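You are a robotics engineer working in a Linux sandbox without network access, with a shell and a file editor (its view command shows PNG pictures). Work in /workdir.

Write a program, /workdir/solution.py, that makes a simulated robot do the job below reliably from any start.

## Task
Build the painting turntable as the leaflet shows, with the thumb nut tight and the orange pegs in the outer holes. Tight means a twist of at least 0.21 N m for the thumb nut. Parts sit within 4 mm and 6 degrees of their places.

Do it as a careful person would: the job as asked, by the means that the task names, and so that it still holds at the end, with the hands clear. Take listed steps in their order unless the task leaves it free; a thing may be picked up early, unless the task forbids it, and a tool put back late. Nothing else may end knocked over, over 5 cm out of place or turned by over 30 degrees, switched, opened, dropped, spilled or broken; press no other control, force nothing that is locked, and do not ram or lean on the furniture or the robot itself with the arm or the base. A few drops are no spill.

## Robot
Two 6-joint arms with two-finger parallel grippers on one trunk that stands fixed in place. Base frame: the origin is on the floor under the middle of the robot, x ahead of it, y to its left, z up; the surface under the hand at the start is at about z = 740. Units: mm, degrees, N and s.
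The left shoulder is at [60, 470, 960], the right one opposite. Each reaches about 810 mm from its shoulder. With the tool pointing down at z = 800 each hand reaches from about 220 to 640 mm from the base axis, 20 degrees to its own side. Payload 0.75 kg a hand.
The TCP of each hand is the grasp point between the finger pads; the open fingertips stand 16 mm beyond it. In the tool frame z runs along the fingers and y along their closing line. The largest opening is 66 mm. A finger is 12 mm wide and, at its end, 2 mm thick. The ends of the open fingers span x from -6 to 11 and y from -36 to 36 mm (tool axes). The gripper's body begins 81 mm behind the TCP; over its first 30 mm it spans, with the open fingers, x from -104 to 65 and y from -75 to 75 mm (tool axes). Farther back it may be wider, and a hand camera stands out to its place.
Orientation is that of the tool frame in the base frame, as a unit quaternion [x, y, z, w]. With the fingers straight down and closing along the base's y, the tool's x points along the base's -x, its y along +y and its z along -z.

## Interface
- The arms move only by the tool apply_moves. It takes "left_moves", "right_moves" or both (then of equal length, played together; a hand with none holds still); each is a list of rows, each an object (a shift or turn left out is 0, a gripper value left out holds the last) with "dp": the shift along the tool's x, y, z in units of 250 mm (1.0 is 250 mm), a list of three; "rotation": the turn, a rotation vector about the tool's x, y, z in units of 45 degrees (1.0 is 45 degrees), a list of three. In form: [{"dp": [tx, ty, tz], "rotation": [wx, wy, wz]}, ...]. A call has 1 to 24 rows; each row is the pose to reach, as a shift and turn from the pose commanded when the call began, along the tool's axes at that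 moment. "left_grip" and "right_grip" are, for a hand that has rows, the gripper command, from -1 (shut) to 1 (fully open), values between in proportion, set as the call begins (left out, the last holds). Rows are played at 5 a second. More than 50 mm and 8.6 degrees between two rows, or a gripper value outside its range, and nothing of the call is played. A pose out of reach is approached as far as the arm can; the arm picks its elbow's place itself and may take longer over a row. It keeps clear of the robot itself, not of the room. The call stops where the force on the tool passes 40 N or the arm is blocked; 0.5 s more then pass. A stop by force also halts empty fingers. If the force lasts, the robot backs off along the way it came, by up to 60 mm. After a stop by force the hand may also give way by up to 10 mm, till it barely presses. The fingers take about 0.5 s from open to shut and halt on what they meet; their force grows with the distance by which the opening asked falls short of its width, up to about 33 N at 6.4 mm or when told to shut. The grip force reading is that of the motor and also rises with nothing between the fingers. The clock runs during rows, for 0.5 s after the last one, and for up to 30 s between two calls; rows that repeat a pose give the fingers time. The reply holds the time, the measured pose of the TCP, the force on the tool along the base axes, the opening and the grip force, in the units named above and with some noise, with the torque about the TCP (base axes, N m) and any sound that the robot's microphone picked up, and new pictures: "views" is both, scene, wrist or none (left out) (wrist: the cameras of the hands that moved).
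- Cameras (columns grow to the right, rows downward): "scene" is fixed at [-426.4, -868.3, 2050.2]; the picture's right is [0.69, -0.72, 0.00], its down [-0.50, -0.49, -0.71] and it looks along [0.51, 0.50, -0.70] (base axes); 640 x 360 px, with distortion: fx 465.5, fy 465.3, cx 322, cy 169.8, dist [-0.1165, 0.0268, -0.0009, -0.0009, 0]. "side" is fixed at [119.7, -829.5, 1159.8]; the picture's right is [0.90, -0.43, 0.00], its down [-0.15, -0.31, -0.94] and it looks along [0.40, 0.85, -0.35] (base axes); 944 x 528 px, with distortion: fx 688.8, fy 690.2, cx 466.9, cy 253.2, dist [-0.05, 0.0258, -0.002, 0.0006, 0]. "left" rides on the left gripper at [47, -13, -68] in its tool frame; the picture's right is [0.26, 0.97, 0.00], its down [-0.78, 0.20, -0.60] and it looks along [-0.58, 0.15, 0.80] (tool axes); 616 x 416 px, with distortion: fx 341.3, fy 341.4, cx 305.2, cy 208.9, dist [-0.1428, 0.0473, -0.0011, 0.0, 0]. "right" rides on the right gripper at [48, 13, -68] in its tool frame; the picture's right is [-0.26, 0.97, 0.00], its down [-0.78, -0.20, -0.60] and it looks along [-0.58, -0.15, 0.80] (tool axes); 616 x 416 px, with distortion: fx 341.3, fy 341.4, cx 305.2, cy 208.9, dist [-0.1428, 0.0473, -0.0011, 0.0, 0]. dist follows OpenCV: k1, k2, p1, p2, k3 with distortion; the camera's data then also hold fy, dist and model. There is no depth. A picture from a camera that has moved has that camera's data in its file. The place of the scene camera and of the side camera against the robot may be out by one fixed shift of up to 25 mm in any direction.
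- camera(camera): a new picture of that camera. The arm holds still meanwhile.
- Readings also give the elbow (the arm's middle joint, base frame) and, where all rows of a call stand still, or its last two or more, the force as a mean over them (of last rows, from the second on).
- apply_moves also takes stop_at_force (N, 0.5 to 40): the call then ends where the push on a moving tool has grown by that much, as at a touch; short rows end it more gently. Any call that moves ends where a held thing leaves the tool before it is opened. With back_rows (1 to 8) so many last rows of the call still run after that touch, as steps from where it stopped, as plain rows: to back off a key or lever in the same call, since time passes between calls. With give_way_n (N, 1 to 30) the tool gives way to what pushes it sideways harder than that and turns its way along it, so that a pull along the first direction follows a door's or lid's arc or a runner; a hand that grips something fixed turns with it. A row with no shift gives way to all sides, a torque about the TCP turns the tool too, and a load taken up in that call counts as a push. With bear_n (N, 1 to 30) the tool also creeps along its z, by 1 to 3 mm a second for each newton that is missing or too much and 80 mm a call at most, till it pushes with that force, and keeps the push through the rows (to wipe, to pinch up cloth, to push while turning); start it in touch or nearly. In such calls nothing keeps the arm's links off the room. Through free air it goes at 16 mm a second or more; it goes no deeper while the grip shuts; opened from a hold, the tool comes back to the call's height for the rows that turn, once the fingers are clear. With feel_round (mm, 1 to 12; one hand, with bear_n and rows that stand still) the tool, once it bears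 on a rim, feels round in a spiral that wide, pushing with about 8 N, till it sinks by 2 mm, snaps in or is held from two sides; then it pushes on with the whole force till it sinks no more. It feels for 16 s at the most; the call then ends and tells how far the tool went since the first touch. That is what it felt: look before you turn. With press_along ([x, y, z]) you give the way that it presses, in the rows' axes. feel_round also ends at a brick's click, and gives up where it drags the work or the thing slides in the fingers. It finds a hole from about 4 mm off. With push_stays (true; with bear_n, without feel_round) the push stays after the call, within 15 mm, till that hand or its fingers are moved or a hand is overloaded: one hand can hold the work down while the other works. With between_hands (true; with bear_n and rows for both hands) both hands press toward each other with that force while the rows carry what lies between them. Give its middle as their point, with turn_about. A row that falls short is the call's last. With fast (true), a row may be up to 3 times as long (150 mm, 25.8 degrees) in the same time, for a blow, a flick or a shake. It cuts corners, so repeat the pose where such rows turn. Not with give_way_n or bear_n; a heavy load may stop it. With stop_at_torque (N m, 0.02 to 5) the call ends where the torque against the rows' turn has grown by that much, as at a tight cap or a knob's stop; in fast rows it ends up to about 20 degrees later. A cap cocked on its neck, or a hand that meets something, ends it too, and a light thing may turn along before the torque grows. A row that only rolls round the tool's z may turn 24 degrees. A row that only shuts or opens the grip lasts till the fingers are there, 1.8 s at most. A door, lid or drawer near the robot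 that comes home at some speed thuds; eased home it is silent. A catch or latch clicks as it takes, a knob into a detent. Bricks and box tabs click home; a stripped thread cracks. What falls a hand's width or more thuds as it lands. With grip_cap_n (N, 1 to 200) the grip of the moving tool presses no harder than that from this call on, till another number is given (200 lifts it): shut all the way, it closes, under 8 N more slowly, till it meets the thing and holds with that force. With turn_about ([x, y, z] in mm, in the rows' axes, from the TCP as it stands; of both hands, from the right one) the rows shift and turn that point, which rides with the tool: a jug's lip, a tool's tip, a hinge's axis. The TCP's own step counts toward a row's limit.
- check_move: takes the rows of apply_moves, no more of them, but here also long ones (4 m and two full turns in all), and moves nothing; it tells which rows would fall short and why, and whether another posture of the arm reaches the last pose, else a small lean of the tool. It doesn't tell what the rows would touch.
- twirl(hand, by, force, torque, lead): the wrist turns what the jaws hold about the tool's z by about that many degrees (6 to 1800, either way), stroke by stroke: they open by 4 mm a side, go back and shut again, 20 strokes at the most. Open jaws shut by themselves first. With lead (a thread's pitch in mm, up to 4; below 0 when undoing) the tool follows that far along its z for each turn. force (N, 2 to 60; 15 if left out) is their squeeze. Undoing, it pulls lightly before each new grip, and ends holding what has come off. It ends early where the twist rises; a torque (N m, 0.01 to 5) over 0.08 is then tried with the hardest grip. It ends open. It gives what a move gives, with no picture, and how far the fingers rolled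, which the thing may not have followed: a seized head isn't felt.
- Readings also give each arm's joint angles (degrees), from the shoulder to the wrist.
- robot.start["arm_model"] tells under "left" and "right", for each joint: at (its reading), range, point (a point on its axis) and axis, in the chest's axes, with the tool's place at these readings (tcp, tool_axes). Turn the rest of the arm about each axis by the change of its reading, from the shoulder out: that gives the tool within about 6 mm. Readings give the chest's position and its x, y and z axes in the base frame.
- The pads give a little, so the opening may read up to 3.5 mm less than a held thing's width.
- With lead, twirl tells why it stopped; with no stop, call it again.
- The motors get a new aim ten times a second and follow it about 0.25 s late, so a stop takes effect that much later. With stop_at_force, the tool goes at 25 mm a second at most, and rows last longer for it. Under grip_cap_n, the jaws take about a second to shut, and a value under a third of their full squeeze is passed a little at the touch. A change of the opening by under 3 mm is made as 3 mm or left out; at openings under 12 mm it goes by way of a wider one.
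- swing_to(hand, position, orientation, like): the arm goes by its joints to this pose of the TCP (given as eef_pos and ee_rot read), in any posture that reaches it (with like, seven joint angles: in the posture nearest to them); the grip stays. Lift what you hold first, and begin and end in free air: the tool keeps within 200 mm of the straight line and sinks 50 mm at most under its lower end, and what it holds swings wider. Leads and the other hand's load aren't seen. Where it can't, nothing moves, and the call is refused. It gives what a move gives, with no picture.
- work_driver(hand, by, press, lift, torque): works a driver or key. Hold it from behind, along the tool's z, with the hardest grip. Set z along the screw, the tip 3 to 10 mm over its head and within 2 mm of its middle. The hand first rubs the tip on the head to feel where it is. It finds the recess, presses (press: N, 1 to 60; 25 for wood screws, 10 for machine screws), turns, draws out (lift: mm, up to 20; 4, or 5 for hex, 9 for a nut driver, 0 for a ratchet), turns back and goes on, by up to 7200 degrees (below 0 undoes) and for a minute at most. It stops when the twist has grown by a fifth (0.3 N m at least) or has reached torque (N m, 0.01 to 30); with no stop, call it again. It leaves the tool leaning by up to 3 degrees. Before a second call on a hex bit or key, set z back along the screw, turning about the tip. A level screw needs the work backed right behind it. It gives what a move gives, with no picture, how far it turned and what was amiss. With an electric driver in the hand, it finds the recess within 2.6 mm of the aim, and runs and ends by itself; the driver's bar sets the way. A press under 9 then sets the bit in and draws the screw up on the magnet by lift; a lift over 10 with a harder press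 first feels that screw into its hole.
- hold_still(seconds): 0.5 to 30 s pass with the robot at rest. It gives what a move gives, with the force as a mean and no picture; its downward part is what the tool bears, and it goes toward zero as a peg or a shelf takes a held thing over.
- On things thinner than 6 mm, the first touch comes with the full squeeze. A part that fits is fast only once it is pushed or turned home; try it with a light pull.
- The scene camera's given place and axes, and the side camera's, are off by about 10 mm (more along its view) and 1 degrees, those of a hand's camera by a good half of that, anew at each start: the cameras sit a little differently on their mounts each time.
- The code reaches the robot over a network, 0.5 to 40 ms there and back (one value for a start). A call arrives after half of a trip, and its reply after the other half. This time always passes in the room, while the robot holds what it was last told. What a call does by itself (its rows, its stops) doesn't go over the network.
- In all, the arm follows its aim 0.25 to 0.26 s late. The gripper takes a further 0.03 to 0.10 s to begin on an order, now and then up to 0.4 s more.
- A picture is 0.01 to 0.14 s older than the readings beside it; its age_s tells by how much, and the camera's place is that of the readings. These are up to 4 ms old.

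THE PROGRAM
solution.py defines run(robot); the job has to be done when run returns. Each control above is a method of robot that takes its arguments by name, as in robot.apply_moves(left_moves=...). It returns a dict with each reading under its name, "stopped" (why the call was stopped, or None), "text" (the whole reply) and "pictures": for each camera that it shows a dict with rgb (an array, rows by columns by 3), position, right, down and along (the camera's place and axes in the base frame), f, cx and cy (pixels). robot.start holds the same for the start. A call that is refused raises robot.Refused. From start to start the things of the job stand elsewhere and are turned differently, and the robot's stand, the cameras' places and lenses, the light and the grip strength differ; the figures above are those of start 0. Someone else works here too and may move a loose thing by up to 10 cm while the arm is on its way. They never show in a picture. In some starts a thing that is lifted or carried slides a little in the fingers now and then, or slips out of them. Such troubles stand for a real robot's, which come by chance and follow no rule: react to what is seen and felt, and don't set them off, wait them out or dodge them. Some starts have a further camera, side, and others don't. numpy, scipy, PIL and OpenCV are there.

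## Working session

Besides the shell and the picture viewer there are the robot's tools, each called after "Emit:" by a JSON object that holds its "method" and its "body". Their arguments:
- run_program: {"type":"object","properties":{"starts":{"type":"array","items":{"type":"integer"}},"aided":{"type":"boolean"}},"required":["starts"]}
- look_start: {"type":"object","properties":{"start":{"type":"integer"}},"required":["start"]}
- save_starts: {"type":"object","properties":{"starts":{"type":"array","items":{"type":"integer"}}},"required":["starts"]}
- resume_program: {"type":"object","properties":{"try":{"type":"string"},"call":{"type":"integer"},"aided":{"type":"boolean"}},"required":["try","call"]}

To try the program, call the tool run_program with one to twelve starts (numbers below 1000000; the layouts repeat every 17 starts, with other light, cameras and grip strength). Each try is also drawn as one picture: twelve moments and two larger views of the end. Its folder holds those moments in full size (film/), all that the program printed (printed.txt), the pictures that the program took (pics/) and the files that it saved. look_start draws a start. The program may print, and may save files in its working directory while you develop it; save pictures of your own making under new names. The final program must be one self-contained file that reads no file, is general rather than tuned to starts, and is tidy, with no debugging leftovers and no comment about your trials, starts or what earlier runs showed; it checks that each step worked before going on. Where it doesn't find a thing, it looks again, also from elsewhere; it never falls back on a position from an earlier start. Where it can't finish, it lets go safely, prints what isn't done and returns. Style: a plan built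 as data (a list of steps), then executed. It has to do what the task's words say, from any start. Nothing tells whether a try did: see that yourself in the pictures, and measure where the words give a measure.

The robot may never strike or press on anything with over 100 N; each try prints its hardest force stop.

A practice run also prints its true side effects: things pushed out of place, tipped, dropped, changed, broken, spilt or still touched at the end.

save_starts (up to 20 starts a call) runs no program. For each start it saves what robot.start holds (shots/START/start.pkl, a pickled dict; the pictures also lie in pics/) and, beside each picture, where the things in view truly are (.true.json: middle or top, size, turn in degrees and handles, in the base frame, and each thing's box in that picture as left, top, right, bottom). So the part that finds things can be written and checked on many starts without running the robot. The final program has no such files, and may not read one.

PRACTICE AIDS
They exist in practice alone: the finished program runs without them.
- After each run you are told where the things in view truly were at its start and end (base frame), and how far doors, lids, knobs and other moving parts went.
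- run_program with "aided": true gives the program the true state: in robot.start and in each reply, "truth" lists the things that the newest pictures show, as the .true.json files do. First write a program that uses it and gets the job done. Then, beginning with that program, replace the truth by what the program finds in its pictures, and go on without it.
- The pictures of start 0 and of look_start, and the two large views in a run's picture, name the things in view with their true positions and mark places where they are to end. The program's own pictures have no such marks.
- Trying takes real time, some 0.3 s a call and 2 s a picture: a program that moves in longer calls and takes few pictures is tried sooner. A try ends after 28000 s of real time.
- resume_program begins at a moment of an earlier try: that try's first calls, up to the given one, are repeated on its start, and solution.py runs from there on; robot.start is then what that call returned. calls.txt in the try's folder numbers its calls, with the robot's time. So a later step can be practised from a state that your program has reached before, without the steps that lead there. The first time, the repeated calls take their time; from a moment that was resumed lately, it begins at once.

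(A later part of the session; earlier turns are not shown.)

Emit:
{"method": "run_program", "body": {"starts": [136,137,138,139,140,141,142,143,144,145,146,147]}}

```text
start 136: the program ran to its end; ended at 2325 s after 1290 calls; force stops 0; side effects: none; picture: runs/071_start136/film.png
truly, at the start (base frame, mm): 
truly, at the end (base frame, mm): ball bearing middle [332.0, 47.0, 772.0], turned 166.0 degrees; turntable hub middle [331.0, 47.0, 801.0], turned 176.0 degrees; cross arm middle [331.0, 46.0, 809.0], turned 88.0 degrees; cross arm middle [331.0, 46.0, 809.0], turned -4.0 degrees; canvas peg middle [334.0, 118.0, 820.0], turned -10.0 degrees; grooved post middle [426.0, -58.0, 800.0], turned -93.0 degrees; splash panel middle [233.0, 52.0, 808.0], turned -93.0 degrees; canvas peg middle [329.0, -26.0, 820.0], turned -21.0 degrees; grooved post middle [226.0, -47.0, 800.0], turned -93.0 degrees; splash panel middle [327.0, -53.0, 808.0], turned 177.0 degrees; canvas peg middle [260.0, 51.0, 820.0], turned -8.0 degrees; grooved post middle [437.0, 142.0, 800.0], turned -93.0 degrees; splash panel middle [432.0, 41.0, 808.0], turned -93.0 degrees; canvas peg middle [403.0, 42.0, 820.0], turned 172.0 degrees; grooved post middle [238.0, 153.0, 800.0], turned 177.0 degrees; splash panel middle [338.0, 147.0, 808.0], turned -3.0 degrees
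Trouble in the step "fit the hub": the hub was not where it had been
The turntable is built.

start 137: the program ran to its end; ended at 2183 s after 1229 calls; force stops 0; side effects: none; picture: runs/071_start137/film.png
truly, at the start (base frame, mm): 
truly, at the end (base frame, mm): ball bearing middle [329.0, 51.0, 772.0], turned 82.0 degrees; turntable hub middle [329.0, 50.0, 801.0], turned -93.0 degrees; cross arm middle [329.0, 49.0, 809.0], turned 88.0 degrees; cross arm middle [329.0, 49.0, 809.0], turned -3.0 degrees; canvas peg middle [327.0, -23.0, 820.0], turned 180.0 degrees; grooved post middle [424.0, -55.0, 800.0], turned -93.0 degrees; splash panel middle [430.0, 44.0, 808.0], turned -93.0 degrees; canvas peg middle [331.0, 121.0, 820.0], turned -100.0 degrees; grooved post middle [224.0, -45.0, 800.0], turned -93.0 degrees; splash panel middle [325.0, -51.0, 808.0], turned -3.0 degrees; grooved post middle [235.0, 155.0, 800.0], turned 87.0 degrees; splash panel middle [230.0, 54.0, 808.0], turned -93.0 degrees; canvas peg middle [401.0, 46.0, 820.0], turned -39.0 degrees; grooved post middle [435.0, 145.0, 800.0], turned 177.0 degrees; splash panel middle [336.0, 150.0, 808.0], turned -3.0 degrees; thumb nut middle [329.0, 50.0, 823.0], turned 0.0 degrees
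The turntable is built.

start 138: the program ran to its end; ended at 2351 s after 1297 calls; force stops 0; side effects: none; picture: runs/071_start138/film.png
truly, at the start (base frame, mm): 
truly, at the end (base frame, mm): ball bearing middle [328.0, 47.0, 772.0], turned 100.0 degrees; turntable hub middle [328.0, 46.0, 801.0], turned 178.0 degrees; cross arm middle [328.0, 46.0, 809.0], turned -91.0 degrees; cross arm middle [328.0, 46.0, 809.0], turned -2.0 degrees; canvas peg middle [329.0, 117.0, 820.0], turned 21.0 degrees; grooved post middle [425.0, -57.0, 800.0], turned 88.0 degrees; splash panel middle [326.0, -53.0, 808.0], turned 178.0 degrees; canvas peg middle [327.0, -26.0, 820.0], turned 52.0 degrees; grooved post middle [431.0, 143.0, 800.0], turned -92.0 degrees; splash panel middle [429.0, 42.0, 808.0], turned -92.0 degrees; canvas peg middle [256.0, 48.0, 820.0], turned -38.0 degrees; grooved post middle [225.0, -50.0, 800.0], turned -92.0 degrees; splash panel middle [228.0, 49.0, 808.0], turned -92.0 degrees; canvas peg middle [400.0, 43.0, 820.0], turned -175.0 degrees; grooved post middle [231.0, 150.0, 800.0], turned 88.0 degrees; splash panel middle [332.0, 146.0, 808.0], turned -2.0 degrees
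The turntable is built.

start 139: the program ran to its end; ended at 1376 s after 695 calls; force stops 0; side effects: none; picture: runs/071_start139/film.png
truly, at the start (base frame, mm): ball bearing middle [384.0, -469.0, 744.0], turned 37.0 degrees; turntable hub middle [537.0, -248.0, 764.0], turned -6.0 degrees; cross arm middle [554.0, -316.0, 746.0], turned -2.0 degrees; cross arm middle [611.0, -368.0, 746.0], turned -2.0 degrees; canvas peg middle [425.0, -310.0, 756.0], turned 44.0 degrees; grooved post middle [368.0, 333.0, 788.0], turned -104.0 degrees; splash panel middle [507.0, 270.0, 788.0], turned 15.0 degrees; canvas peg middle [548.0, -425.0, 763.0], turned -90.0 degrees; grooved post middle [584.0, 369.0, 788.0], turned -82.0 degrees; splash panel middle [517.0, 236.0, 788.0], turned 15.0 degrees; canvas peg middle [593.0, -425.0, 763.0], turned -90.0 degrees; grooved post middle [721.0, 258.0, 788.0], turned -94.0 degrees; splash panel middle [526.0, 201.0, 788.0], turned 15.0 degrees; canvas peg middle [558.0, -186.0, 756.0], turned 151.0 degrees; grooved post middle [785.0, 309.0, 788.0], turned -77.0 degrees; splash panel middle [535.0, 166.0, 788.0], turned 15.0 degrees
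truly, at the end (base frame, mm): ball bearing middle [323.0, 14.0, 772.0], turned 9.0 degrees; turntable hub middle [323.0, 14.0, 801.0], turned 15.0 degrees; cross arm middle [323.0, 14.0, 809.0], turned 105.0 degrees; cross arm middle [323.0, 14.0, 809.0], turned 15.0 degrees; canvas peg middle [425.0, -310.0, 756.0], turned 44.0 degrees; grooved post middle [368.0, 333.0, 788.0], turned -104.0 degrees; splash panel middle [507.0, 270.0, 788.0], turned 15.0 degrees; canvas peg middle [548.0, -425.0, 763.0], turned -90.0 degrees; grooved post middle [584.0, 369.0, 788.0], turned -82.0 degrees; splash panel middle [517.0, 236.0, 788.0], turned 15.0 degrees; canvas peg middle [593.0, -425.0, 763.0], turned -90.0 degrees; grooved post middle [721.0, 258.0, 788.0], turned -94.0 degrees; splash panel middle [526.0, 201.0, 788.0], turned 15.0 degrees; canvas peg middle [558.0, -186.0, 756.0], turned 151.0 degrees; grooved post middle [785.0, 309.0, 788.0], turned -77.0 degrees; splash panel middle [535.0, 166.0, 788.0], turned 15.0 degrees
Trouble in the step "fit the upper cross arm": the cross arm was not where it had been
Trouble in the step "tighten the thumb nut": the thumb nut was not where it had been
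Trouble in the step "tighten the thumb nut": no thumb nut is at hand
Trouble in the step "tighten the thumb nut": no thumb nut is at hand
Trouble in the step "tighten the thumb nut": no thumb nut is at hand
Trouble in the step "tighten the thumb nut": no thumb nut is at hand
Not done: tighten the thumb nut; let go of the cross; measure the cross; fit peg 1; fit peg 2; fit peg 3; fit peg 4; square the cross with the base; fit post 1; fit post 2; fit post 3; fit post 4; fit panel 1; fit panel 2; fit panel 3; fit panel 4; look the turntable over

start 140: the program ran to its end; ended at 2441 s after 1351 calls; force stops 0; side effects: none; picture: runs/071_start140/film.png
truly, at the start (base frame, mm): ball bearing middle [288.0, -122.0, 744.0], turned 82.0 degrees; turntable hub middle [613.0, -492.0, 764.0], turned -126.0 degrees; cross arm middle [485.0, -211.0, 746.0], turned 2.0 degrees; cross arm middle [571.0, -277.0, 746.0], turned -10.0 degrees; canvas peg middle [431.0, -376.0, 756.0], turned -69.0 degrees; grooved post middle [473.0, 398.0, 788.0], turned -79.0 degrees; splash panel middle [490.0, 286.0, 788.0], turned 0.0 degrees; canvas peg middle [570.0, -336.0, 749.0], turned -170.0 degrees; grooved post middle [447.0, 337.0, 788.0], turned -90.0 degrees; splash panel middle [490.0, 250.0, 788.0], turned 0.0 degrees; canvas peg middle [700.0, -222.0, 756.0], turned -45.0 degrees; grooved post middle [701.0, 337.0, 788.0], turned -69.0 degrees; splash panel middle [491.0, 214.0, 788.0], turned 0.0 degrees; canvas peg middle [755.0, -328.0, 756.0], turned 135.0 degrees; grooved post middle [545.0, 433.0, 788.0], turned -126.0 degrees; splash panel middle [491.0, 178.0, 788.0], turned 0.0 degrees
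truly, at the end (base frame, mm): ball bearing middle [330.0, 33.0, 772.0], turned -25.0 degrees; turntable hub middle [331.0, 33.0, 801.0], turned 88.0 degrees; cross arm middle [331.0, 32.0, 809.0], turned 90.0 degrees; cross arm middle [330.0, 33.0, 809.0], turned -2.0 degrees; canvas peg middle [331.0, 105.0, 820.0], turned -156.0 degrees; grooved post middle [227.0, -63.0, 800.0], turned 88.0 degrees; splash panel middle [327.0, -67.0, 808.0], turned 178.0 degrees; canvas peg middle [330.0, -39.0, 820.0], turned 171.0 degrees; grooved post middle [426.0, -70.0, 800.0], turned 88.0 degrees; splash panel middle [431.0, 29.0, 808.0], turned 88.0 degrees; canvas peg middle [258.0, 35.0, 820.0], turned -54.0 degrees; grooved post middle [235.0, 137.0, 800.0], turned -92.0 degrees; splash panel middle [231.0, 36.0, 808.0], turned -92.0 degrees; canvas peg middle [403.0, 30.0, 820.0], turned 142.0 degrees; grooved post middle [435.0, 129.0, 800.0], turned 178.0 degrees; splash panel middle [336.0, 133.0, 808.0], turned -2.0 degrees
Trouble in the step "fit the lower cross arm": the right arm was stopped
The turntable is built.

start 141: the program ran to its end; ended at 2366 s after 1272 calls; force stops 0; side effects: none; picture: runs/071_start141/film.png
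truly, at the start (base frame, mm): ball bearing middle [398.0, 79.0, 744.0], turned 139.0 degrees; turntable hub middle [290.0, -99.0, 764.0], turned -37.0 degrees; cross arm middle [452.0, -211.0, 746.0], turned -19.0 degrees; cross arm middle [681.0, -298.0, 746.0], turned -15.0 degrees; canvas peg middle [411.0, -319.0, 756.0], turned 104.0 degrees; grooved post middle [458.0, 406.0, 788.0], turned -81.0 degrees; splash panel middle [472.0, 308.0, 788.0], turned 11.0 degrees; canvas peg middle [418.0, -372.0, 756.0], turned -11.0 degrees; grooved post middle [624.0, 318.0, 788.0], turned -72.0 degrees; splash panel middle [478.0, 273.0, 788.0], turned 11.0 degrees; canvas peg middle [549.0, -140.0, 756.0], turned -7.0 degrees; grooved post middle [659.0, 256.0, 788.0], turned -86.0 degrees; splash panel middle [485.0, 237.0, 788.0], turned 11.0 degrees; canvas peg middle [637.0, -160.0, 756.0], turned -155.0 degrees; grooved post middle [654.0, 419.0, 788.0], turned -106.0 degrees; splash panel middle [492.0, 202.0, 788.0], turned 11.0 degrees
truly, at the end (base frame, mm): ball bearing middle [332.0, 50.0, 772.0], turned -167.0 degrees; turntable hub middle [332.0, 49.0, 801.0], turned 77.0 degrees; cross arm middle [332.0, 48.0, 809.0], turned 79.0 degrees; cross arm middle [332.0, 49.0, 809.0], turned -13.0 degrees; grooved post middle [405.0, -71.0, 800.0], turned 166.0 degrees; splash panel middle [309.0, -48.0, 808.0], turned 167.0 degrees; canvas peg middle [346.0, 119.0, 820.0], turned -99.0 degrees; grooved post middle [211.0, -25.0, 800.0], turned 166.0 degrees; splash panel middle [429.0, 27.0, 808.0], turned 77.0 degrees; canvas peg middle [262.0, 65.0, 820.0], turned 11.0 degrees; grooved post middle [258.0, 170.0, 800.0], turned 77.0 degrees; splash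 panel middle [235.0, 72.0, 808.0], turned -104.0 degrees; canvas peg middle [402.0, 33.0, 820.0], turned -149.0 degrees; grooved post middle [452.0, 123.0, 800.0], turned -104.0 degrees; splash panel middle [356.0, 147.0, 808.0], turned -14.0 degrees; thumb nut middle [332.0, 49.0, 823.0], turned -133.0 degrees
The turntable is built.

start 142: the program ran to its end; ended at 2338 s after 1286 calls; force stops 0; side effects: none; picture: runs/071_start142/film.png
truly, at the start (base frame, mm): 
truly, at the end (base frame, mm): ball bearing middle [334.0, 36.0, 772.0], turned -152.0 degrees; turntable hub middle [333.0, 36.0, 801.0], turned -180.0 degrees; cross arm middle [333.0, 35.0, 809.0], turned -88.0 degrees; cross arm middle [333.0, 35.0, 809.0], turned 0.0 degrees; canvas peg middle [336.0, -37.0, 820.0], turned 3.0 degrees; grooved post middle [433.0, 136.0, 800.0], turned -90.0 degrees; splash panel middle [335.0, -64.0, 808.0], turned 0.0 degrees; canvas peg middle [331.0, 107.0, 820.0], turned -113.0 degrees; grooved post middle [434.0, -64.0, 800.0], turned -90.0 degrees; splash panel middle [434.0, 35.0, 808.0], turned -90.0 degrees; canvas peg middle [406.0, 35.0, 820.0], turned -27.0 degrees; grooved post middle [234.0, -64.0, 800.0], turned 180.0 degrees; splash panel middle [234.0, 35.0, 808.0], turned -90.0 degrees; canvas peg middle [261.0, 35.0, 820.0], turned -128.0 degrees; grooved post middle [233.0, 136.0, 800.0], turned 90.0 degrees; splash panel middle [334.0, 135.0, 808.0], turned -180.0 degrees
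Trouble in the step "fit the bearing": the right arm was stopped
The turntable is built.

start 143: the program ran to its end; ended at 2374 s after 1295 calls; force stops 0; side effects: none; picture: runs/071_start143/film.png
truly, at the start (base frame, mm): 
truly, at the end (base frame, mm): ball bearing middle [331.0, 37.0, 772.0], turned 10.0 degrees; turntable hub middle [331.0, 37.0, 801.0], turned -2.0 degrees; cross arm middle [332.0, 36.0, 809.0], turned -91.0 degrees; cross arm middle [331.0, 36.0, 809.0], turned -2.0 degrees; canvas peg middle [332.0, 108.0, 820.0], turned 78.0 degrees; grooved post middle [436.0, 132.0, 800.0], turned -2.0 degrees; splash panel middle [327.0, -63.0, 808.0], turned 177.0 degrees; canvas peg middle [331.0, -36.0, 820.0], turned -52.0 degrees; grooved post middle [426.0, -68.0, 800.0], turned -3.0 degrees; splash panel middle [432.0, 31.0, 808.0], turned -93.0 degrees; canvas peg middle [403.0, 33.0, 820.0], turned 41.0 degrees; grooved post middle [227.0, -58.0, 800.0], turned 87.0 degrees; splash panel middle [232.0, 40.0, 808.0], turned -93.0 degrees; canvas peg middle [260.0, 39.0, 820.0], turned -35.0 degrees; grooved post middle [236.0, 142.0, 800.0], turned -2.0 degrees; splash panel middle [337.0, 136.0, 808.0], turned -3.0 degrees
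The turntable is built.

start 144: the program ran to its end; ended at 2329 s after 1282 calls; force stops 0; side effects: none; picture: runs/071_start144/film.png
truly, at the start (base frame, mm): 
truly, at the end (base frame, mm): ball bearing middle [326.0, 46.0, 772.0], turned 37.0 degrees; turntable hub middle [326.0, 46.0, 801.0], turned 175.0 degrees; cross arm middle [325.0, 45.0, 809.0], turned -93.0 degrees; cross arm middle [325.0, 45.0, 809.0], turned -5.0 degrees; canvas peg middle [330.0, 116.0, 820.0], turned -121.0 degrees; grooved post middle [416.0, -64.0, 800.0], turned 84.0 degrees; splash panel middle [317.0, -54.0, 808.0], turned 175.0 degrees; canvas peg middle [254.0, 51.0, 820.0], turned 113.0 degrees; grooved post middle [217.0, -44.0, 800.0], turned 174.0 degrees; splash panel middle [426.0, 35.0, 808.0], turned -96.0 degrees; canvas peg middle [321.0, -27.0, 820.0], turned -40.0 degrees; grooved post middle [435.0, 136.0, 800.0], turned 84.0 degrees; splash panel middle [227.0, 54.0, 808.0], turned -96.0 degrees; canvas peg middle [397.0, 39.0, 820.0], turned -8.0 degrees; grooved post middle [236.0, 155.0, 800.0], turned -96.0 degrees; splash panel middle [336.0, 145.0, 808.0], turned -5.0 degrees
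Trouble in the step "fit the lower cross arm": the cross arm was not where it had been
The turntable is built.

start 145: the program ran to its end; ended at 2291 s after 1278 calls; force stops 0; side effects: none; picture: runs/071_start145/film.png
truly, at the start (base frame, mm): ball bearing middle [311.0, -164.0, 744.0], turned 114.0 degrees; turntable hub middle [333.0, -82.0, 764.0], turned -73.0 degrees; cross arm middle [614.0, -211.0, 746.0], turned 34.0 degrees; cross arm middle [543.0, -306.0, 746.0], turned 4.0 degrees; canvas peg middle [381.0, -346.0, 756.0], turned -3.0 degrees; grooved post middle [422.0, 382.0, 788.0], turned -67.0 degrees; splash panel middle [468.0, 285.0, 788.0], turned 2.0 degrees; canvas peg middle [529.0, -364.0, 749.0], turned 6.0 degrees; grooved post middle [617.0, 316.0, 788.0], turned -111.0 degrees; splash panel middle [469.0, 249.0, 788.0], turned 2.0 degrees; canvas peg middle [637.0, -383.0, 749.0], turned 165.0 degrees; grooved post middle [700.0, 269.0, 788.0], turned -57.0 degrees; splash panel middle [471.0, 213.0, 788.0], turned 2.0 degrees; canvas peg middle [736.0, -231.0, 756.0], turned -67.0 degrees; grooved post middle [672.0, 425.0, 788.0], turned -93.0 degrees; splash panel middle [472.0, 177.0, 788.0], turned 2.0 degrees
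truly, at the end (base frame, mm): ball bearing middle [334.0, 34.0, 772.0], turned -10.0 degrees; turntable hub middle [334.0, 33.0, 801.0], turned 176.0 degrees; cross arm middle [334.0, 33.0, 809.0], turned 87.0 degrees; cross arm middle [334.0, 33.0, 809.0], turned -4.0 degrees; canvas peg middle [337.0, 105.0, 820.0], turned -132.0 degrees; grooved post middle [429.0, -72.0, 800.0], turned -93.0 degrees; splash panel middle [329.0, -67.0, 808.0], turned 177.0 degrees; canvas peg middle [330.0, -39.0, 820.0], turned 3.0 degrees; grooved post middle [229.0, -61.0, 800.0], turned -93.0 degrees; splash panel middle [435.0, 27.0, 808.0], turned -93.0 degrees; canvas peg middle [262.0, 38.0, 820.0], turned -104.0 degrees; grooved post middle [240.0, 139.0, 800.0], turned -3.0 degrees; splash panel middle [235.0, 38.0, 808.0], turned -93.0 degrees; canvas peg middle [406.0, 28.0, 820.0], turned -15.0 degrees; grooved post middle [440.0, 128.0, 800.0], turned 177.0 degrees; splash panel middle [341.0, 133.0, 808.0], turned -3.0 degrees
The turntable is built.

start 146: the program ran to its end; ended at 2342 s after 1280 calls; force stops 0; side effects: none; picture: runs/071_start146/film.png
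truly, at the start (base frame, mm): 
truly, at the end (base frame, mm): ball bearing middle [333.0, 46.0, 772.0], turned -93.0 degrees; turntable hub middle [333.0, 46.0, 801.0], turned 87.0 degrees; cross arm middle [333.0, 45.0, 809.0], turned 89.0 degrees; cross arm middle [333.0, 46.0, 809.0], turned -2.0 degrees; canvas peg middle [335.0, 117.0, 820.0], turned -140.0 degrees; grooved post middle [429.0, -59.0, 800.0], turned 88.0 degrees; splash panel middle [330.0, -55.0, 808.0], turned -2.0 degrees; canvas peg middle [332.0, -26.0, 820.0], turned -61.0 degrees; grooved post middle [229.0, -50.0, 800.0], turned -93.0 degrees; splash panel middle [434.0, 40.0, 808.0], turned -92.0 degrees; canvas peg middle [261.0, 49.0, 820.0], turned 26.0 degrees; grooved post middle [438.0, 141.0, 800.0], turned -92.0 degrees; splash panel middle [234.0, 49.0, 808.0], turned -92.0 degrees; canvas peg middle [405.0, 43.0, 820.0], turned -151.0 degrees; grooved post middle [238.0, 150.0, 800.0], turned -2.0 degrees; splash panel middle [339.0, 145.0, 808.0], turned 177.0 degrees
The turntable is built.

start 147: the program ran to its end; ended at 2284 s after 1279 calls; force stops 0; side effects: none; picture: runs/071_start147/film.png
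truly, at the start (base frame, mm): 
truly, at the end (base frame, mm): ball bearing middle [334.0, 45.0, 772.0], turned -19.0 degrees; turntable hub middle [334.0, 45.0, 801.0], turned 82.0 degrees; cross arm middle [334.0, 44.0, 809.0], turned 84.0 degrees; cross arm middle [334.0, 44.0, 809.0], turned 173.0 degrees; canvas peg middle [342.0, 115.0, 820.0], turned -154.0 degrees; grooved post middle [422.0, -67.0, 800.0], turned 83.0 degrees; splash panel middle [236.0, 55.0, 808.0], turned -97.0 degrees; canvas peg middle [326.0, -28.0, 820.0], turned -91.0 degrees; grooved post middle [223.0, -43.0, 800.0], turned -97.0 degrees; splash panel middle [324.0, -56.0, 808.0], turned -7.0 degrees; canvas peg middle [263.0, 53.0, 820.0], turned -88.0 degrees; grooved post middle [446.0, 132.0, 800.0], turned -97.0 degrees; splash panel middle [434.0, 33.0, 808.0], turned -96.0 degrees; canvas peg middle [406.0, 35.0, 820.0], turned -175.0 degrees; grooved post middle [247.0, 155.0, 800.0], turned 84.0 degrees; splash panel middle [347.0, 143.0, 808.0], turned -7.0 degrees
Trouble in the step "clear the way of the base": the hub was not where it had been
The turntable is built.
```

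```bash
cd /workdir && ls runs | tail -14 && for d in runs/071_*; do echo $d $(ls $d/pics | wc -l) $(ls $d); done; cat runs/071_start139/printed.txt; tail -n 40 runs/071_start139/calls.txt | cut -c1-220
```

```text
069_start115
070_start117
071_start136
071_start137
071_start138
071_start139
071_start140
071_start141
071_start142
071_start143
071_start144
071_start145
071_start146
071_start147
runs/071_start136 520 calls.txt film film.png pics printed.txt solution.py
runs/071_start137 490 calls.txt film film.png pics printed.txt solution.py
runs/071_start138 502 calls.txt film film.png pics printed.txt solution.py
runs/071_start139 390 calls.txt film film.png pics printed.txt solution.py
runs/071_start140 542 calls.txt film film.png pics printed.txt solution.py
runs/071_start141 512 calls.txt film film.png pics printed.txt solution.py
runs/071_start142 516 calls.txt film film.png pics printed.txt solution.py
runs/071_start143 518 calls.txt film film.png pics printed.txt solution.py
runs/071_start144 528 calls.txt film film.png pics printed.txt solution.py
runs/071_start145 522 calls.txt film film.png pics printed.txt solution.py
runs/071_start146 508 calls.txt film film.png pics printed.txt solution.py
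runs/071_start147 510 calls.txt film film.png pics printed.txt solution.py
Trouble in the step "fit the upper cross arm": the cross arm was not where it had been
Trouble in the step "tighten the thumb nut": the thumb nut was not where it had been
Trouble in the step "tighten the thumb nut": no thumb nut is at hand
Trouble in the step "tighten the thumb nut": no thumb nut is at hand
Trouble in the step "tighten the thumb nut": no thumb nut is at hand
Trouble in the step "tighten the thumb nut": no thumb nut is at hand
Not done: tighten the thumb nut; let go of the cross; measure the cross; fit peg 1; fit peg 2; fit peg 3; fit peg 4; square the cross with the base; fit post 1; fit post 2; fit post 3; fit post 4; fit panel 1; fit panel 2; fit panel 3; fit panel 4; look the turntable over
656 1288.5 s apply_moves
657 1289.2 s apply_moves
658 1291.5 s apply_moves
659 1292.2 s apply_moves
660 1298.3 s apply_moves
661 1299.6 s apply_moves
662 1300.3 s apply_moves
663 1302.2 s apply_moves
664 1302.9 s apply_moves
665 1309.0 s apply_moves
666 1310.3 s apply_moves
667 1311.0 s apply_moves
668 1321.6 s apply_moves
669 1323.9 s apply_moves
670 1324.6 s apply_moves
671 1326.5 s apply_moves
672 1327.2 s apply_moves
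673 1329.1 s apply_moves
674 1329.8 s apply_moves
675 1332.1 s apply_moves
676 1332.8 s apply_moves
677 1338.8 s apply_moves
678 1339.5 s apply_moves
679 1341.1 s apply_moves
680 1341.8 s apply_moves
681 1347.7 s apply_moves
682 1348.6 s apply_moves
683 1349.3 s apply_moves
684 1355.3 s apply_moves
685 1356.4 s apply_moves
686 1357.5 s apply_moves
687 1358.3 s apply_moves
688 1359.6 s apply_moves
689 1360.5 s apply_moves
690 1361.6 s apply_moves
691 1362.7 s apply_moves
692 1363.8 s apply_moves
693 1369.6 s apply_moves
694 1370.7 s apply_moves
695 1375.8 s apply_moves
```

View /workdir/runs/071_start139/film.png

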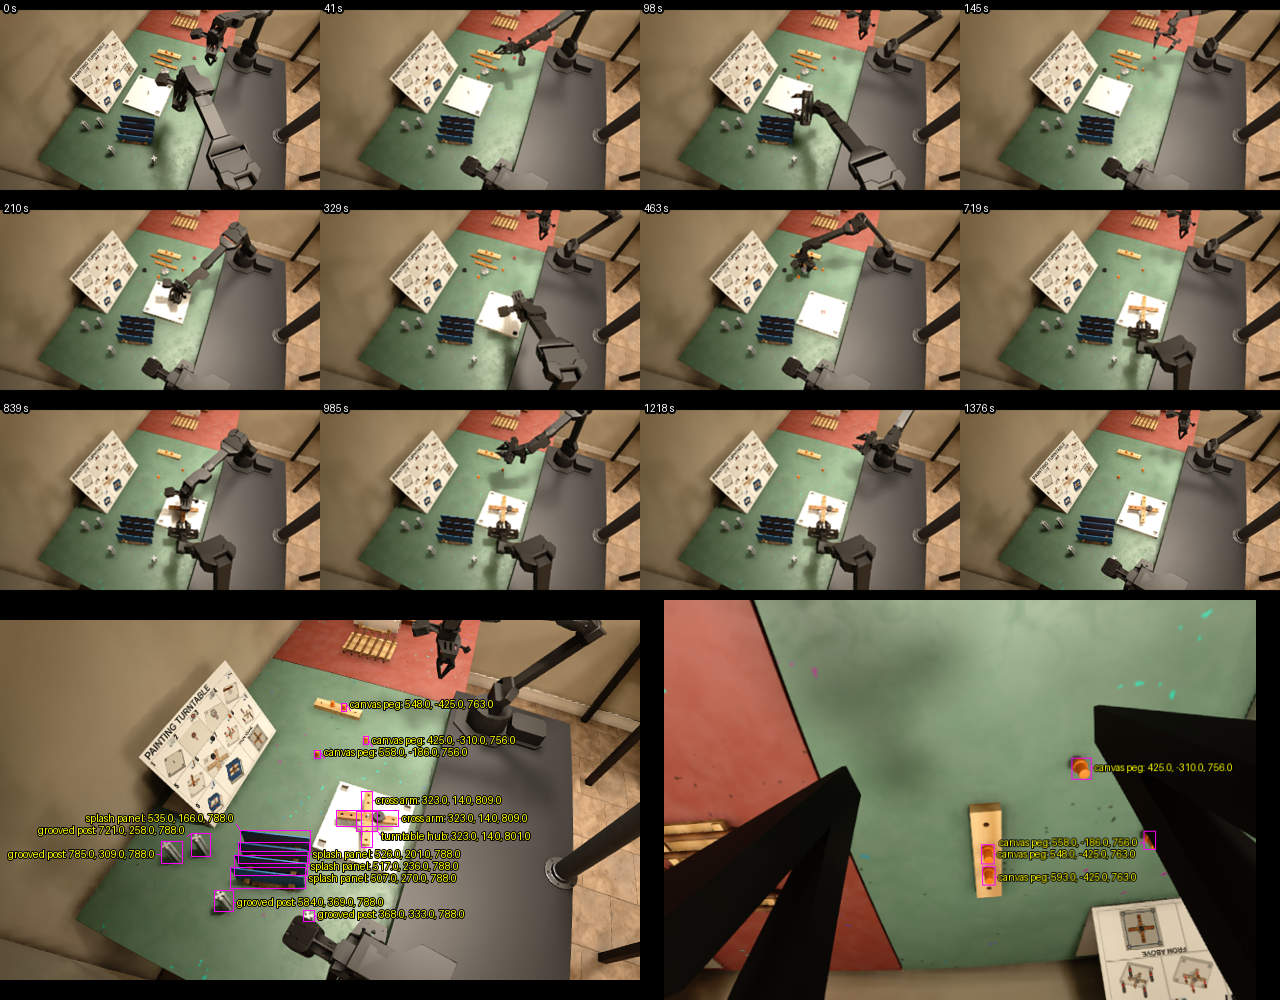

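```bash
cd /workdir && ls runs/071_start139/pics | grep png | tr '\n' ' '; echo; grep -v "apply_moves$" runs/071_start139/calls.txt | tail -n 60 | tr '\n' ';'; ls runs/071_start139/film
```

```text
000_left.png 000_right.png 000_scene.png 000_side.png 003_right.png 006_right.png 010_right.png 012_right.png 015_right.png 017_right.png 020_right.png 024_right.png 027_right.png 030_right.png 036_left.png 038_left.png 042_left.png 045_left.png 048_left.png 052_left.png 055_left.png 060_left.png 063_left.png 065_left.png 067_left.png 070_left.png 074_right.png 076_right.png 079_right.png 081_right.png 083_right.png 086_right.png 088_right.png 092_right.png 145_right.png 182_right.png 185_right.png 188_right.png 190_right.png 193_right.png 198_left.png 200_left.png 203_left.png 206_left.png 211_right.png 215_right.png 220_right.png 228_right.png 230_right.png 239_right.png 246_right.png 252_right.png 255_right.png 259_right.png 264_right.png 272_right.png 274_right.png 279_right.png 285_right.png 292_right.png 295_right.png 298_right.png 303_right.png 310_right.png 312_right.png 316_right.png 323_right.png 329_right.png 333_right.png 336_right.png 345_right.png 347_right.png 349_right.png 351_right.png 353_right.png 355_right.png 357_right.png 360_right.png 364_right.png 367_right.png 374_right.png 377_right.png 384_right.png 387_right.png 393_right.png 396_right.png 400_right.png 406_right.png 412_right.png 415_right.png 426_right.png 429_right.png 436_right.png 447_right.png 450_right.png 453_right.png 460_right.png 463_right.png 511_right.png 513_right.png 515_right.png 517_right.png 519_right.png 521_right.png 524_right.png 527_right.png 530_right.png 532_right.png 534_right.png 536_right.png 538_right.png 540_right.png 543_right.png 546_right.png 549_right.png 551_right.png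 553_right.png 555_right.png 557_right.png 559_right.png 561_right.png 563_right.png 565_right.png 567_right.png 569_right.png 573_right.png 579_right.png 581_right.png 583_right.png 585_right.png 587_right.png 589_right.png 591_right.png 594_right.png 598_right.png 600_right.png 602_right.png 604_right.png 606_right.png 608_right.png 611_right.png 613_right.png 616_right.png 618_right.png 620_right.png 623_right.png 625_right.png 627_right.png 629_right.png 631_right.png 633_right.png 636_right.png 642_right.png 644_right.png 646_right.png 648_right.png 650_right.png 653_right.png 655_right.png 658_right.png 660_right.png 662_right.png 664_right.png 666_right.png 669_right.png 671_right.png 674_right.png 677_right.png 679_right.png 682_right.png 684_right.png 686_right.png 688_right.png 691_right.png 697_right.png 699_right.png 701_right.png 703_right.png 705_right.png 707_right.png 709_right.png 712_right.png 714_right.png 716_right.png 718_right.png 721_right.png 723_right.png 726_right.png 729_right.png 731_right.png 733_right.png 735_right.png 737_right.png 739_right.png 742_right.png 
00_0s.png
01_41s.png
02_98s.png
03_145s.png
04_210s.png
05_329s.png
06_463s.png
07_719s.png
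08_839s.png
09_985s.png
10_1218s.png
11_1376s.png
```

```bash
cd /workdir && ls src && wc -l src/* && grep -n "^def \|^class \|^    def " solution.py | sed -n 1,400p | tr '\n' ';' | sed 's/  */ /g' | cut -c1-12000
```

```text
a_geometry.py
b_arm.py
c_shapes.py
d_picture.py
e_calibration.py
f_finding.py
g_handling.py
h_building.py
i_fitting.py
j_plan.py
   112 src/a_geometry.py
   211 src/b_arm.py
   306 src/c_shapes.py
   258 src/d_picture.py
   131 src/e_calibration.py
   256 src/f_finding.py
   342 src/g_handling.py
   266 src/h_building.py
   474 src/i_fitting.py
    48 src/j_plan.py
  2404 total
25:class Trouble(Exception):;31:def shift(x=0.0, y=0.0, z=0.0):;37:def turn(axis, degrees):;46:def motion(step):;53:def step_of(pose):;58:def put(pose, points):;62:def at(pose):;66:def unit(vectors):;71:def bearing_of(vector):;75:def yaw_of(pose):;79:def lean_of(pose):;83:def wrap(degrees, period=360.0):;87:def lifted(pose, height):;91:def level(pose, height):;96:def apart(one, other):;101:def between(start, end, share):;106:def spread(half, step):;130:class Arm:;137: def __init__(self, robot, side):;151: def chain(self, joints):;158: def solve(self, pose):;174: def pose_at(self, joints):;177: def joints_for(self, pose, slack=0.0):;186: def at_ease(self, pose):;192: def pose(self):;196: def hand(self):;199: def read(self, reply):;207: def play(self, commands, **options):;220: def rows_to(self, start, end, pace):;230: def aim(self, goal, noticed):;236: def follow(self, waypoints, paces):;246: def needed(self, pose):;252: def yielding(self, force):;258: def learn(self, share):;262: def steer(self, pose, learn=0.0, force=(0, 0, 0), pace=6.0):;268: def peck(self, pose, clear=0.0, learn=0.0):;282: def dip(self, pose):;287: def sink(self, pose, heights):;293: def roll(self, angle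):;299: def relax(self):;304: def miss(self, pose, point=TIP):;307: def settle(self, pose, within=0.6, point=TIP):;314: def grip(self, width):;317: def look(self):;328:def solid(corners):;334:def cuboid(xs, ys, zs):;338:def ring(radius, z, count, x=0.0, y=0.0):;343:def distance_to(solids, points):;348:class Shape:;351: def __init__(self, name, colour=None, spacing=2.0):;359: def body(self, corners):;363: def samples(self, a, b, weight):;369: def line(self, a, b, weight=1.0):;372: def loop(self, corners, weight=1.0):;376: def rectangle(self, xs, ys, z, weight=1.0):;379: def circle(self, radius, z, x=0.0, y=0.0, weight=1.0):;385: def block(self, xs, ys, zs, top=1.0, sides=0.5, bottom=0.5):;392: def drum(self, radius, zs, top=1.0, sides=1.0, bottom=1.0):;398: def paint(self, *points):;401: def join(self, other, pose):;407: def outline(self, eye):;419: def span_at(self, pose):;424: def solids_at(self, pose):;427: def points_at(self, pose):;430: def gap_to(self, points):;447:def base_shape():;458:def bearing_shape():;467:def hub_shape():;478:def cross_arm_shape():;500:def notch_shape():;508:def nut_shape():;521:def peg_shape():;531:def strip_shape():;540:def post_shape():;554:def panel_shape():;570:def leaflet_shape():;579:def block_shape(name, xs, ys, zs, spacing):;585:def finger_pieces(width, side):;594:def fingertips_shape(width):;606:def hand_shape(width):;643:def camera_pose(picture):;650:def sample(image, pixels):;656:def cover(mask, pixels):;661:class Picture:;664: def __init__(self, arm):;673: def place(self, hide_fingers=True):;685: def project(self, points, reach=2.0):;696: def scale(self, point):;700: def in_view(self, points):;703: def unblocked(self, points, solids):;716: def mixed(self):;720: def grain(self, blur):;731: def colour(self, name):;743: def edge_near(self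, pixels, normals, reach):;761:class Sight:;764: def __init__(self, picture, shape, pose, others=NO_SOLIDS):;776: def trace(self, points, pose, pivot):;784: def trace_edges(self, pose, pivot):;789: def sharpness(self, pose, frame):;799:class Fit:;806: def good(self, match=0.5, seen=0.2, tint=0.4):;809: def sure(self, seen):;814:def grid(**halves):;821:def seek(shape, poses, pictures, steps, fineness, others=NO_SOLIDS, pivot=None):;848:def refine(views, pose, doubt, others=NO_SOLIDS, pivot=None, reach=2.0, expected=None):;888:def carried(pose):;895:class Calibration:;902: def __init__(self, arms):;910: def new_place(self, pose):;917: def knows_base(self):;920: def base(self, place=-1, values=None):;924: def note(self, key, picture, place, fit, stray):;932: def see_fingers(self, pictures):;953: def see_base(self, picture, swing):;974: def agrees(self, picture):;978: def see_white(self, pictures):;986: def settings(self, values):;991: def misses(self, values):;1001: def solve(self):;1019:def turns(period, step):;1024:class Kind:;1074:class Thing:;1080: def kind(self):;1084: def middle(self):;1088:def joined(things):;1096:class Bench:;1099: def __init__(self):;1103: def loose(self, shape):;1106: def fitted(self, shape):;1110: def add_fitted(self, thing, pose):;1115: def move_base(self, pose):;1121: def spin(self, degrees):;1127: def turning(self):;1130: def standing(self):;1133: def solids(self, *without):;1138: def clearance(self, shape, pose, without=(), further=()):;1155:def patch_filter(patch, yaw):;1166:def candidates(kind, pictures, known):;1199:def best_views(shape, pose, pictures, others, count=4):;1200: def worth(picture):;1209:def examine(shape, stances, pictures, others, half, swing=4.0, doubt=RESTING):;1211: def steps(pose, half, swing, fineness):;1228:def side_up(pose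, pictures, others):;1235:def find(kind, pictures, bench):;1262:def find_leaflet(pictures, bench):;1281:def hold_at(spot, tilt):;1287:def view_pose(arm, point, azimuth, slant, distance, roll, pitch=0.0):;1295:class Load:;1303:class Grasp:;1310:class Hands:;1313: def __init__(self, robot):;1317: def other(self, arm):;1322: def bodies(self, arm, pose):;1327: def hiding(self, arm, *without):;1333: def room(self, arm, pose, further=()):;1341: def raised(self, arm, pose, height):;1354: def routes(self, arm, pose):;1363: def travel(self, arm, pose):;1386: def rest_pose(self, arm):;1390: def park(self, arm):;1394: def use(self, side):;1399: def stay(self, arm):;1404: def dismiss(self, arm):;1409: def suits(self, arm, pose):;1412: def views_of(self, arm, point, distance):;1422: def lookout(self, arm, tool, clear):;1427: def look_from(self, arm, pose):;1433: def rate(self, arm, tool, width, without, rise=HOVER):;1455: def cheapest(self, arm, tools, width, without, rise=HOVER):;1459: def choose_grasp(self, arm, thing, places, tilts=TILTS, rise=HOVER, grips=None):;1476: def missing(self, side):;1480: def survey(self, arm):;1498: def see_again(self, thing, pictures, half, yaws=AS_IS):;1506: def lose(self, thing):;1513: def take(self, arm, thing, places, *how):;1541: def rise(self, arm, height):;1549: def see_load(self, arm, pictures):;1576: def let_go(self, arm, opening):;1584: def best_place(self, arm, places, rise=HOVER):;1592: def set_down(self, arm, places):;1617:class Preparer(Hands):;1620: def __init__(self, robot):;1628: def look_at_base(self, arm, views, swings):;1650: def calibrate(self):;1665: def find_parts(self):;1676: def see_work(self, picture, half, seen=0.25):;1688: def see_cross(self, picture, swing, others, offset=np.eye(4)):;1699: def look_at_work(self, arm):;1713: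 def way_gap(self, thing, way):;1718: def plan_way(self):;1731: def free_places(self, arm, thing):;1748: def rake(self, arm, thing):;1776: def move_aside(self, arm, thing, places):;1785: def clear_way(self):;1796: def take_pin(self, arm, way):;1814: def drag(self, arm, way):;1834: def draw_base(self):;1849: def measure_base(self):;1870:class Seat:;1880:class Builder(Preparer):;1885: def host_of(self, seat):;1888: def posts_of(self, seat):;1892: def place_of(self, seat):;1901: def fetch(self, arm, seat):;1922: def offset_of(self, things, picture, others, place, offset=np.eye(4), half=4.0, doubt=STANDING):;1934: def landmarks(self, seat):;1937: def see_host(self, arm, seat, picture):;1951: def start_watch(self, holder, seat, place):;1974: def watched(self, arm):;1982: def line_up(self, arm, seat, same):;1992: def peg_is_in(self, arm, seat):;2008: def misfit(self, arm, place):;2013: def height(self, arm, place):;2016: def enter(self, arm, seat, place):;2027: def lower(self, arm, seat, place):;2040: def insert(self, arm, seat, same):;2051: def seems_seated(self, thing, picture):;2060: def check_seated(self, arm, thing):;2067: def fit(self, seat):;2086: def look_at_posts(self, arm, posts):;2101: def turn_cross(self, yaw, within):;2125: def square_cross(self):;2128: def hold_cross(self):;2144: def free_cross(self):;2149: def measure_cross(self):;2159: def stroke_start(self, arm, tools):;2163: def start_nut(self, seat):;2187: def straddle(self, arm, tool):;2199: def stroke(self, arm, tool):;2216: def nut_is_down(self, arm, nut):;2230: def tighten_nut(self, seat):;2247: def inspect(self):;2260: def free_hand(self, arm):;2278: def recover(self):;2287: def carry_out(self, step):;2300: def stand_clear(self):;2348:def run(robot):;
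```

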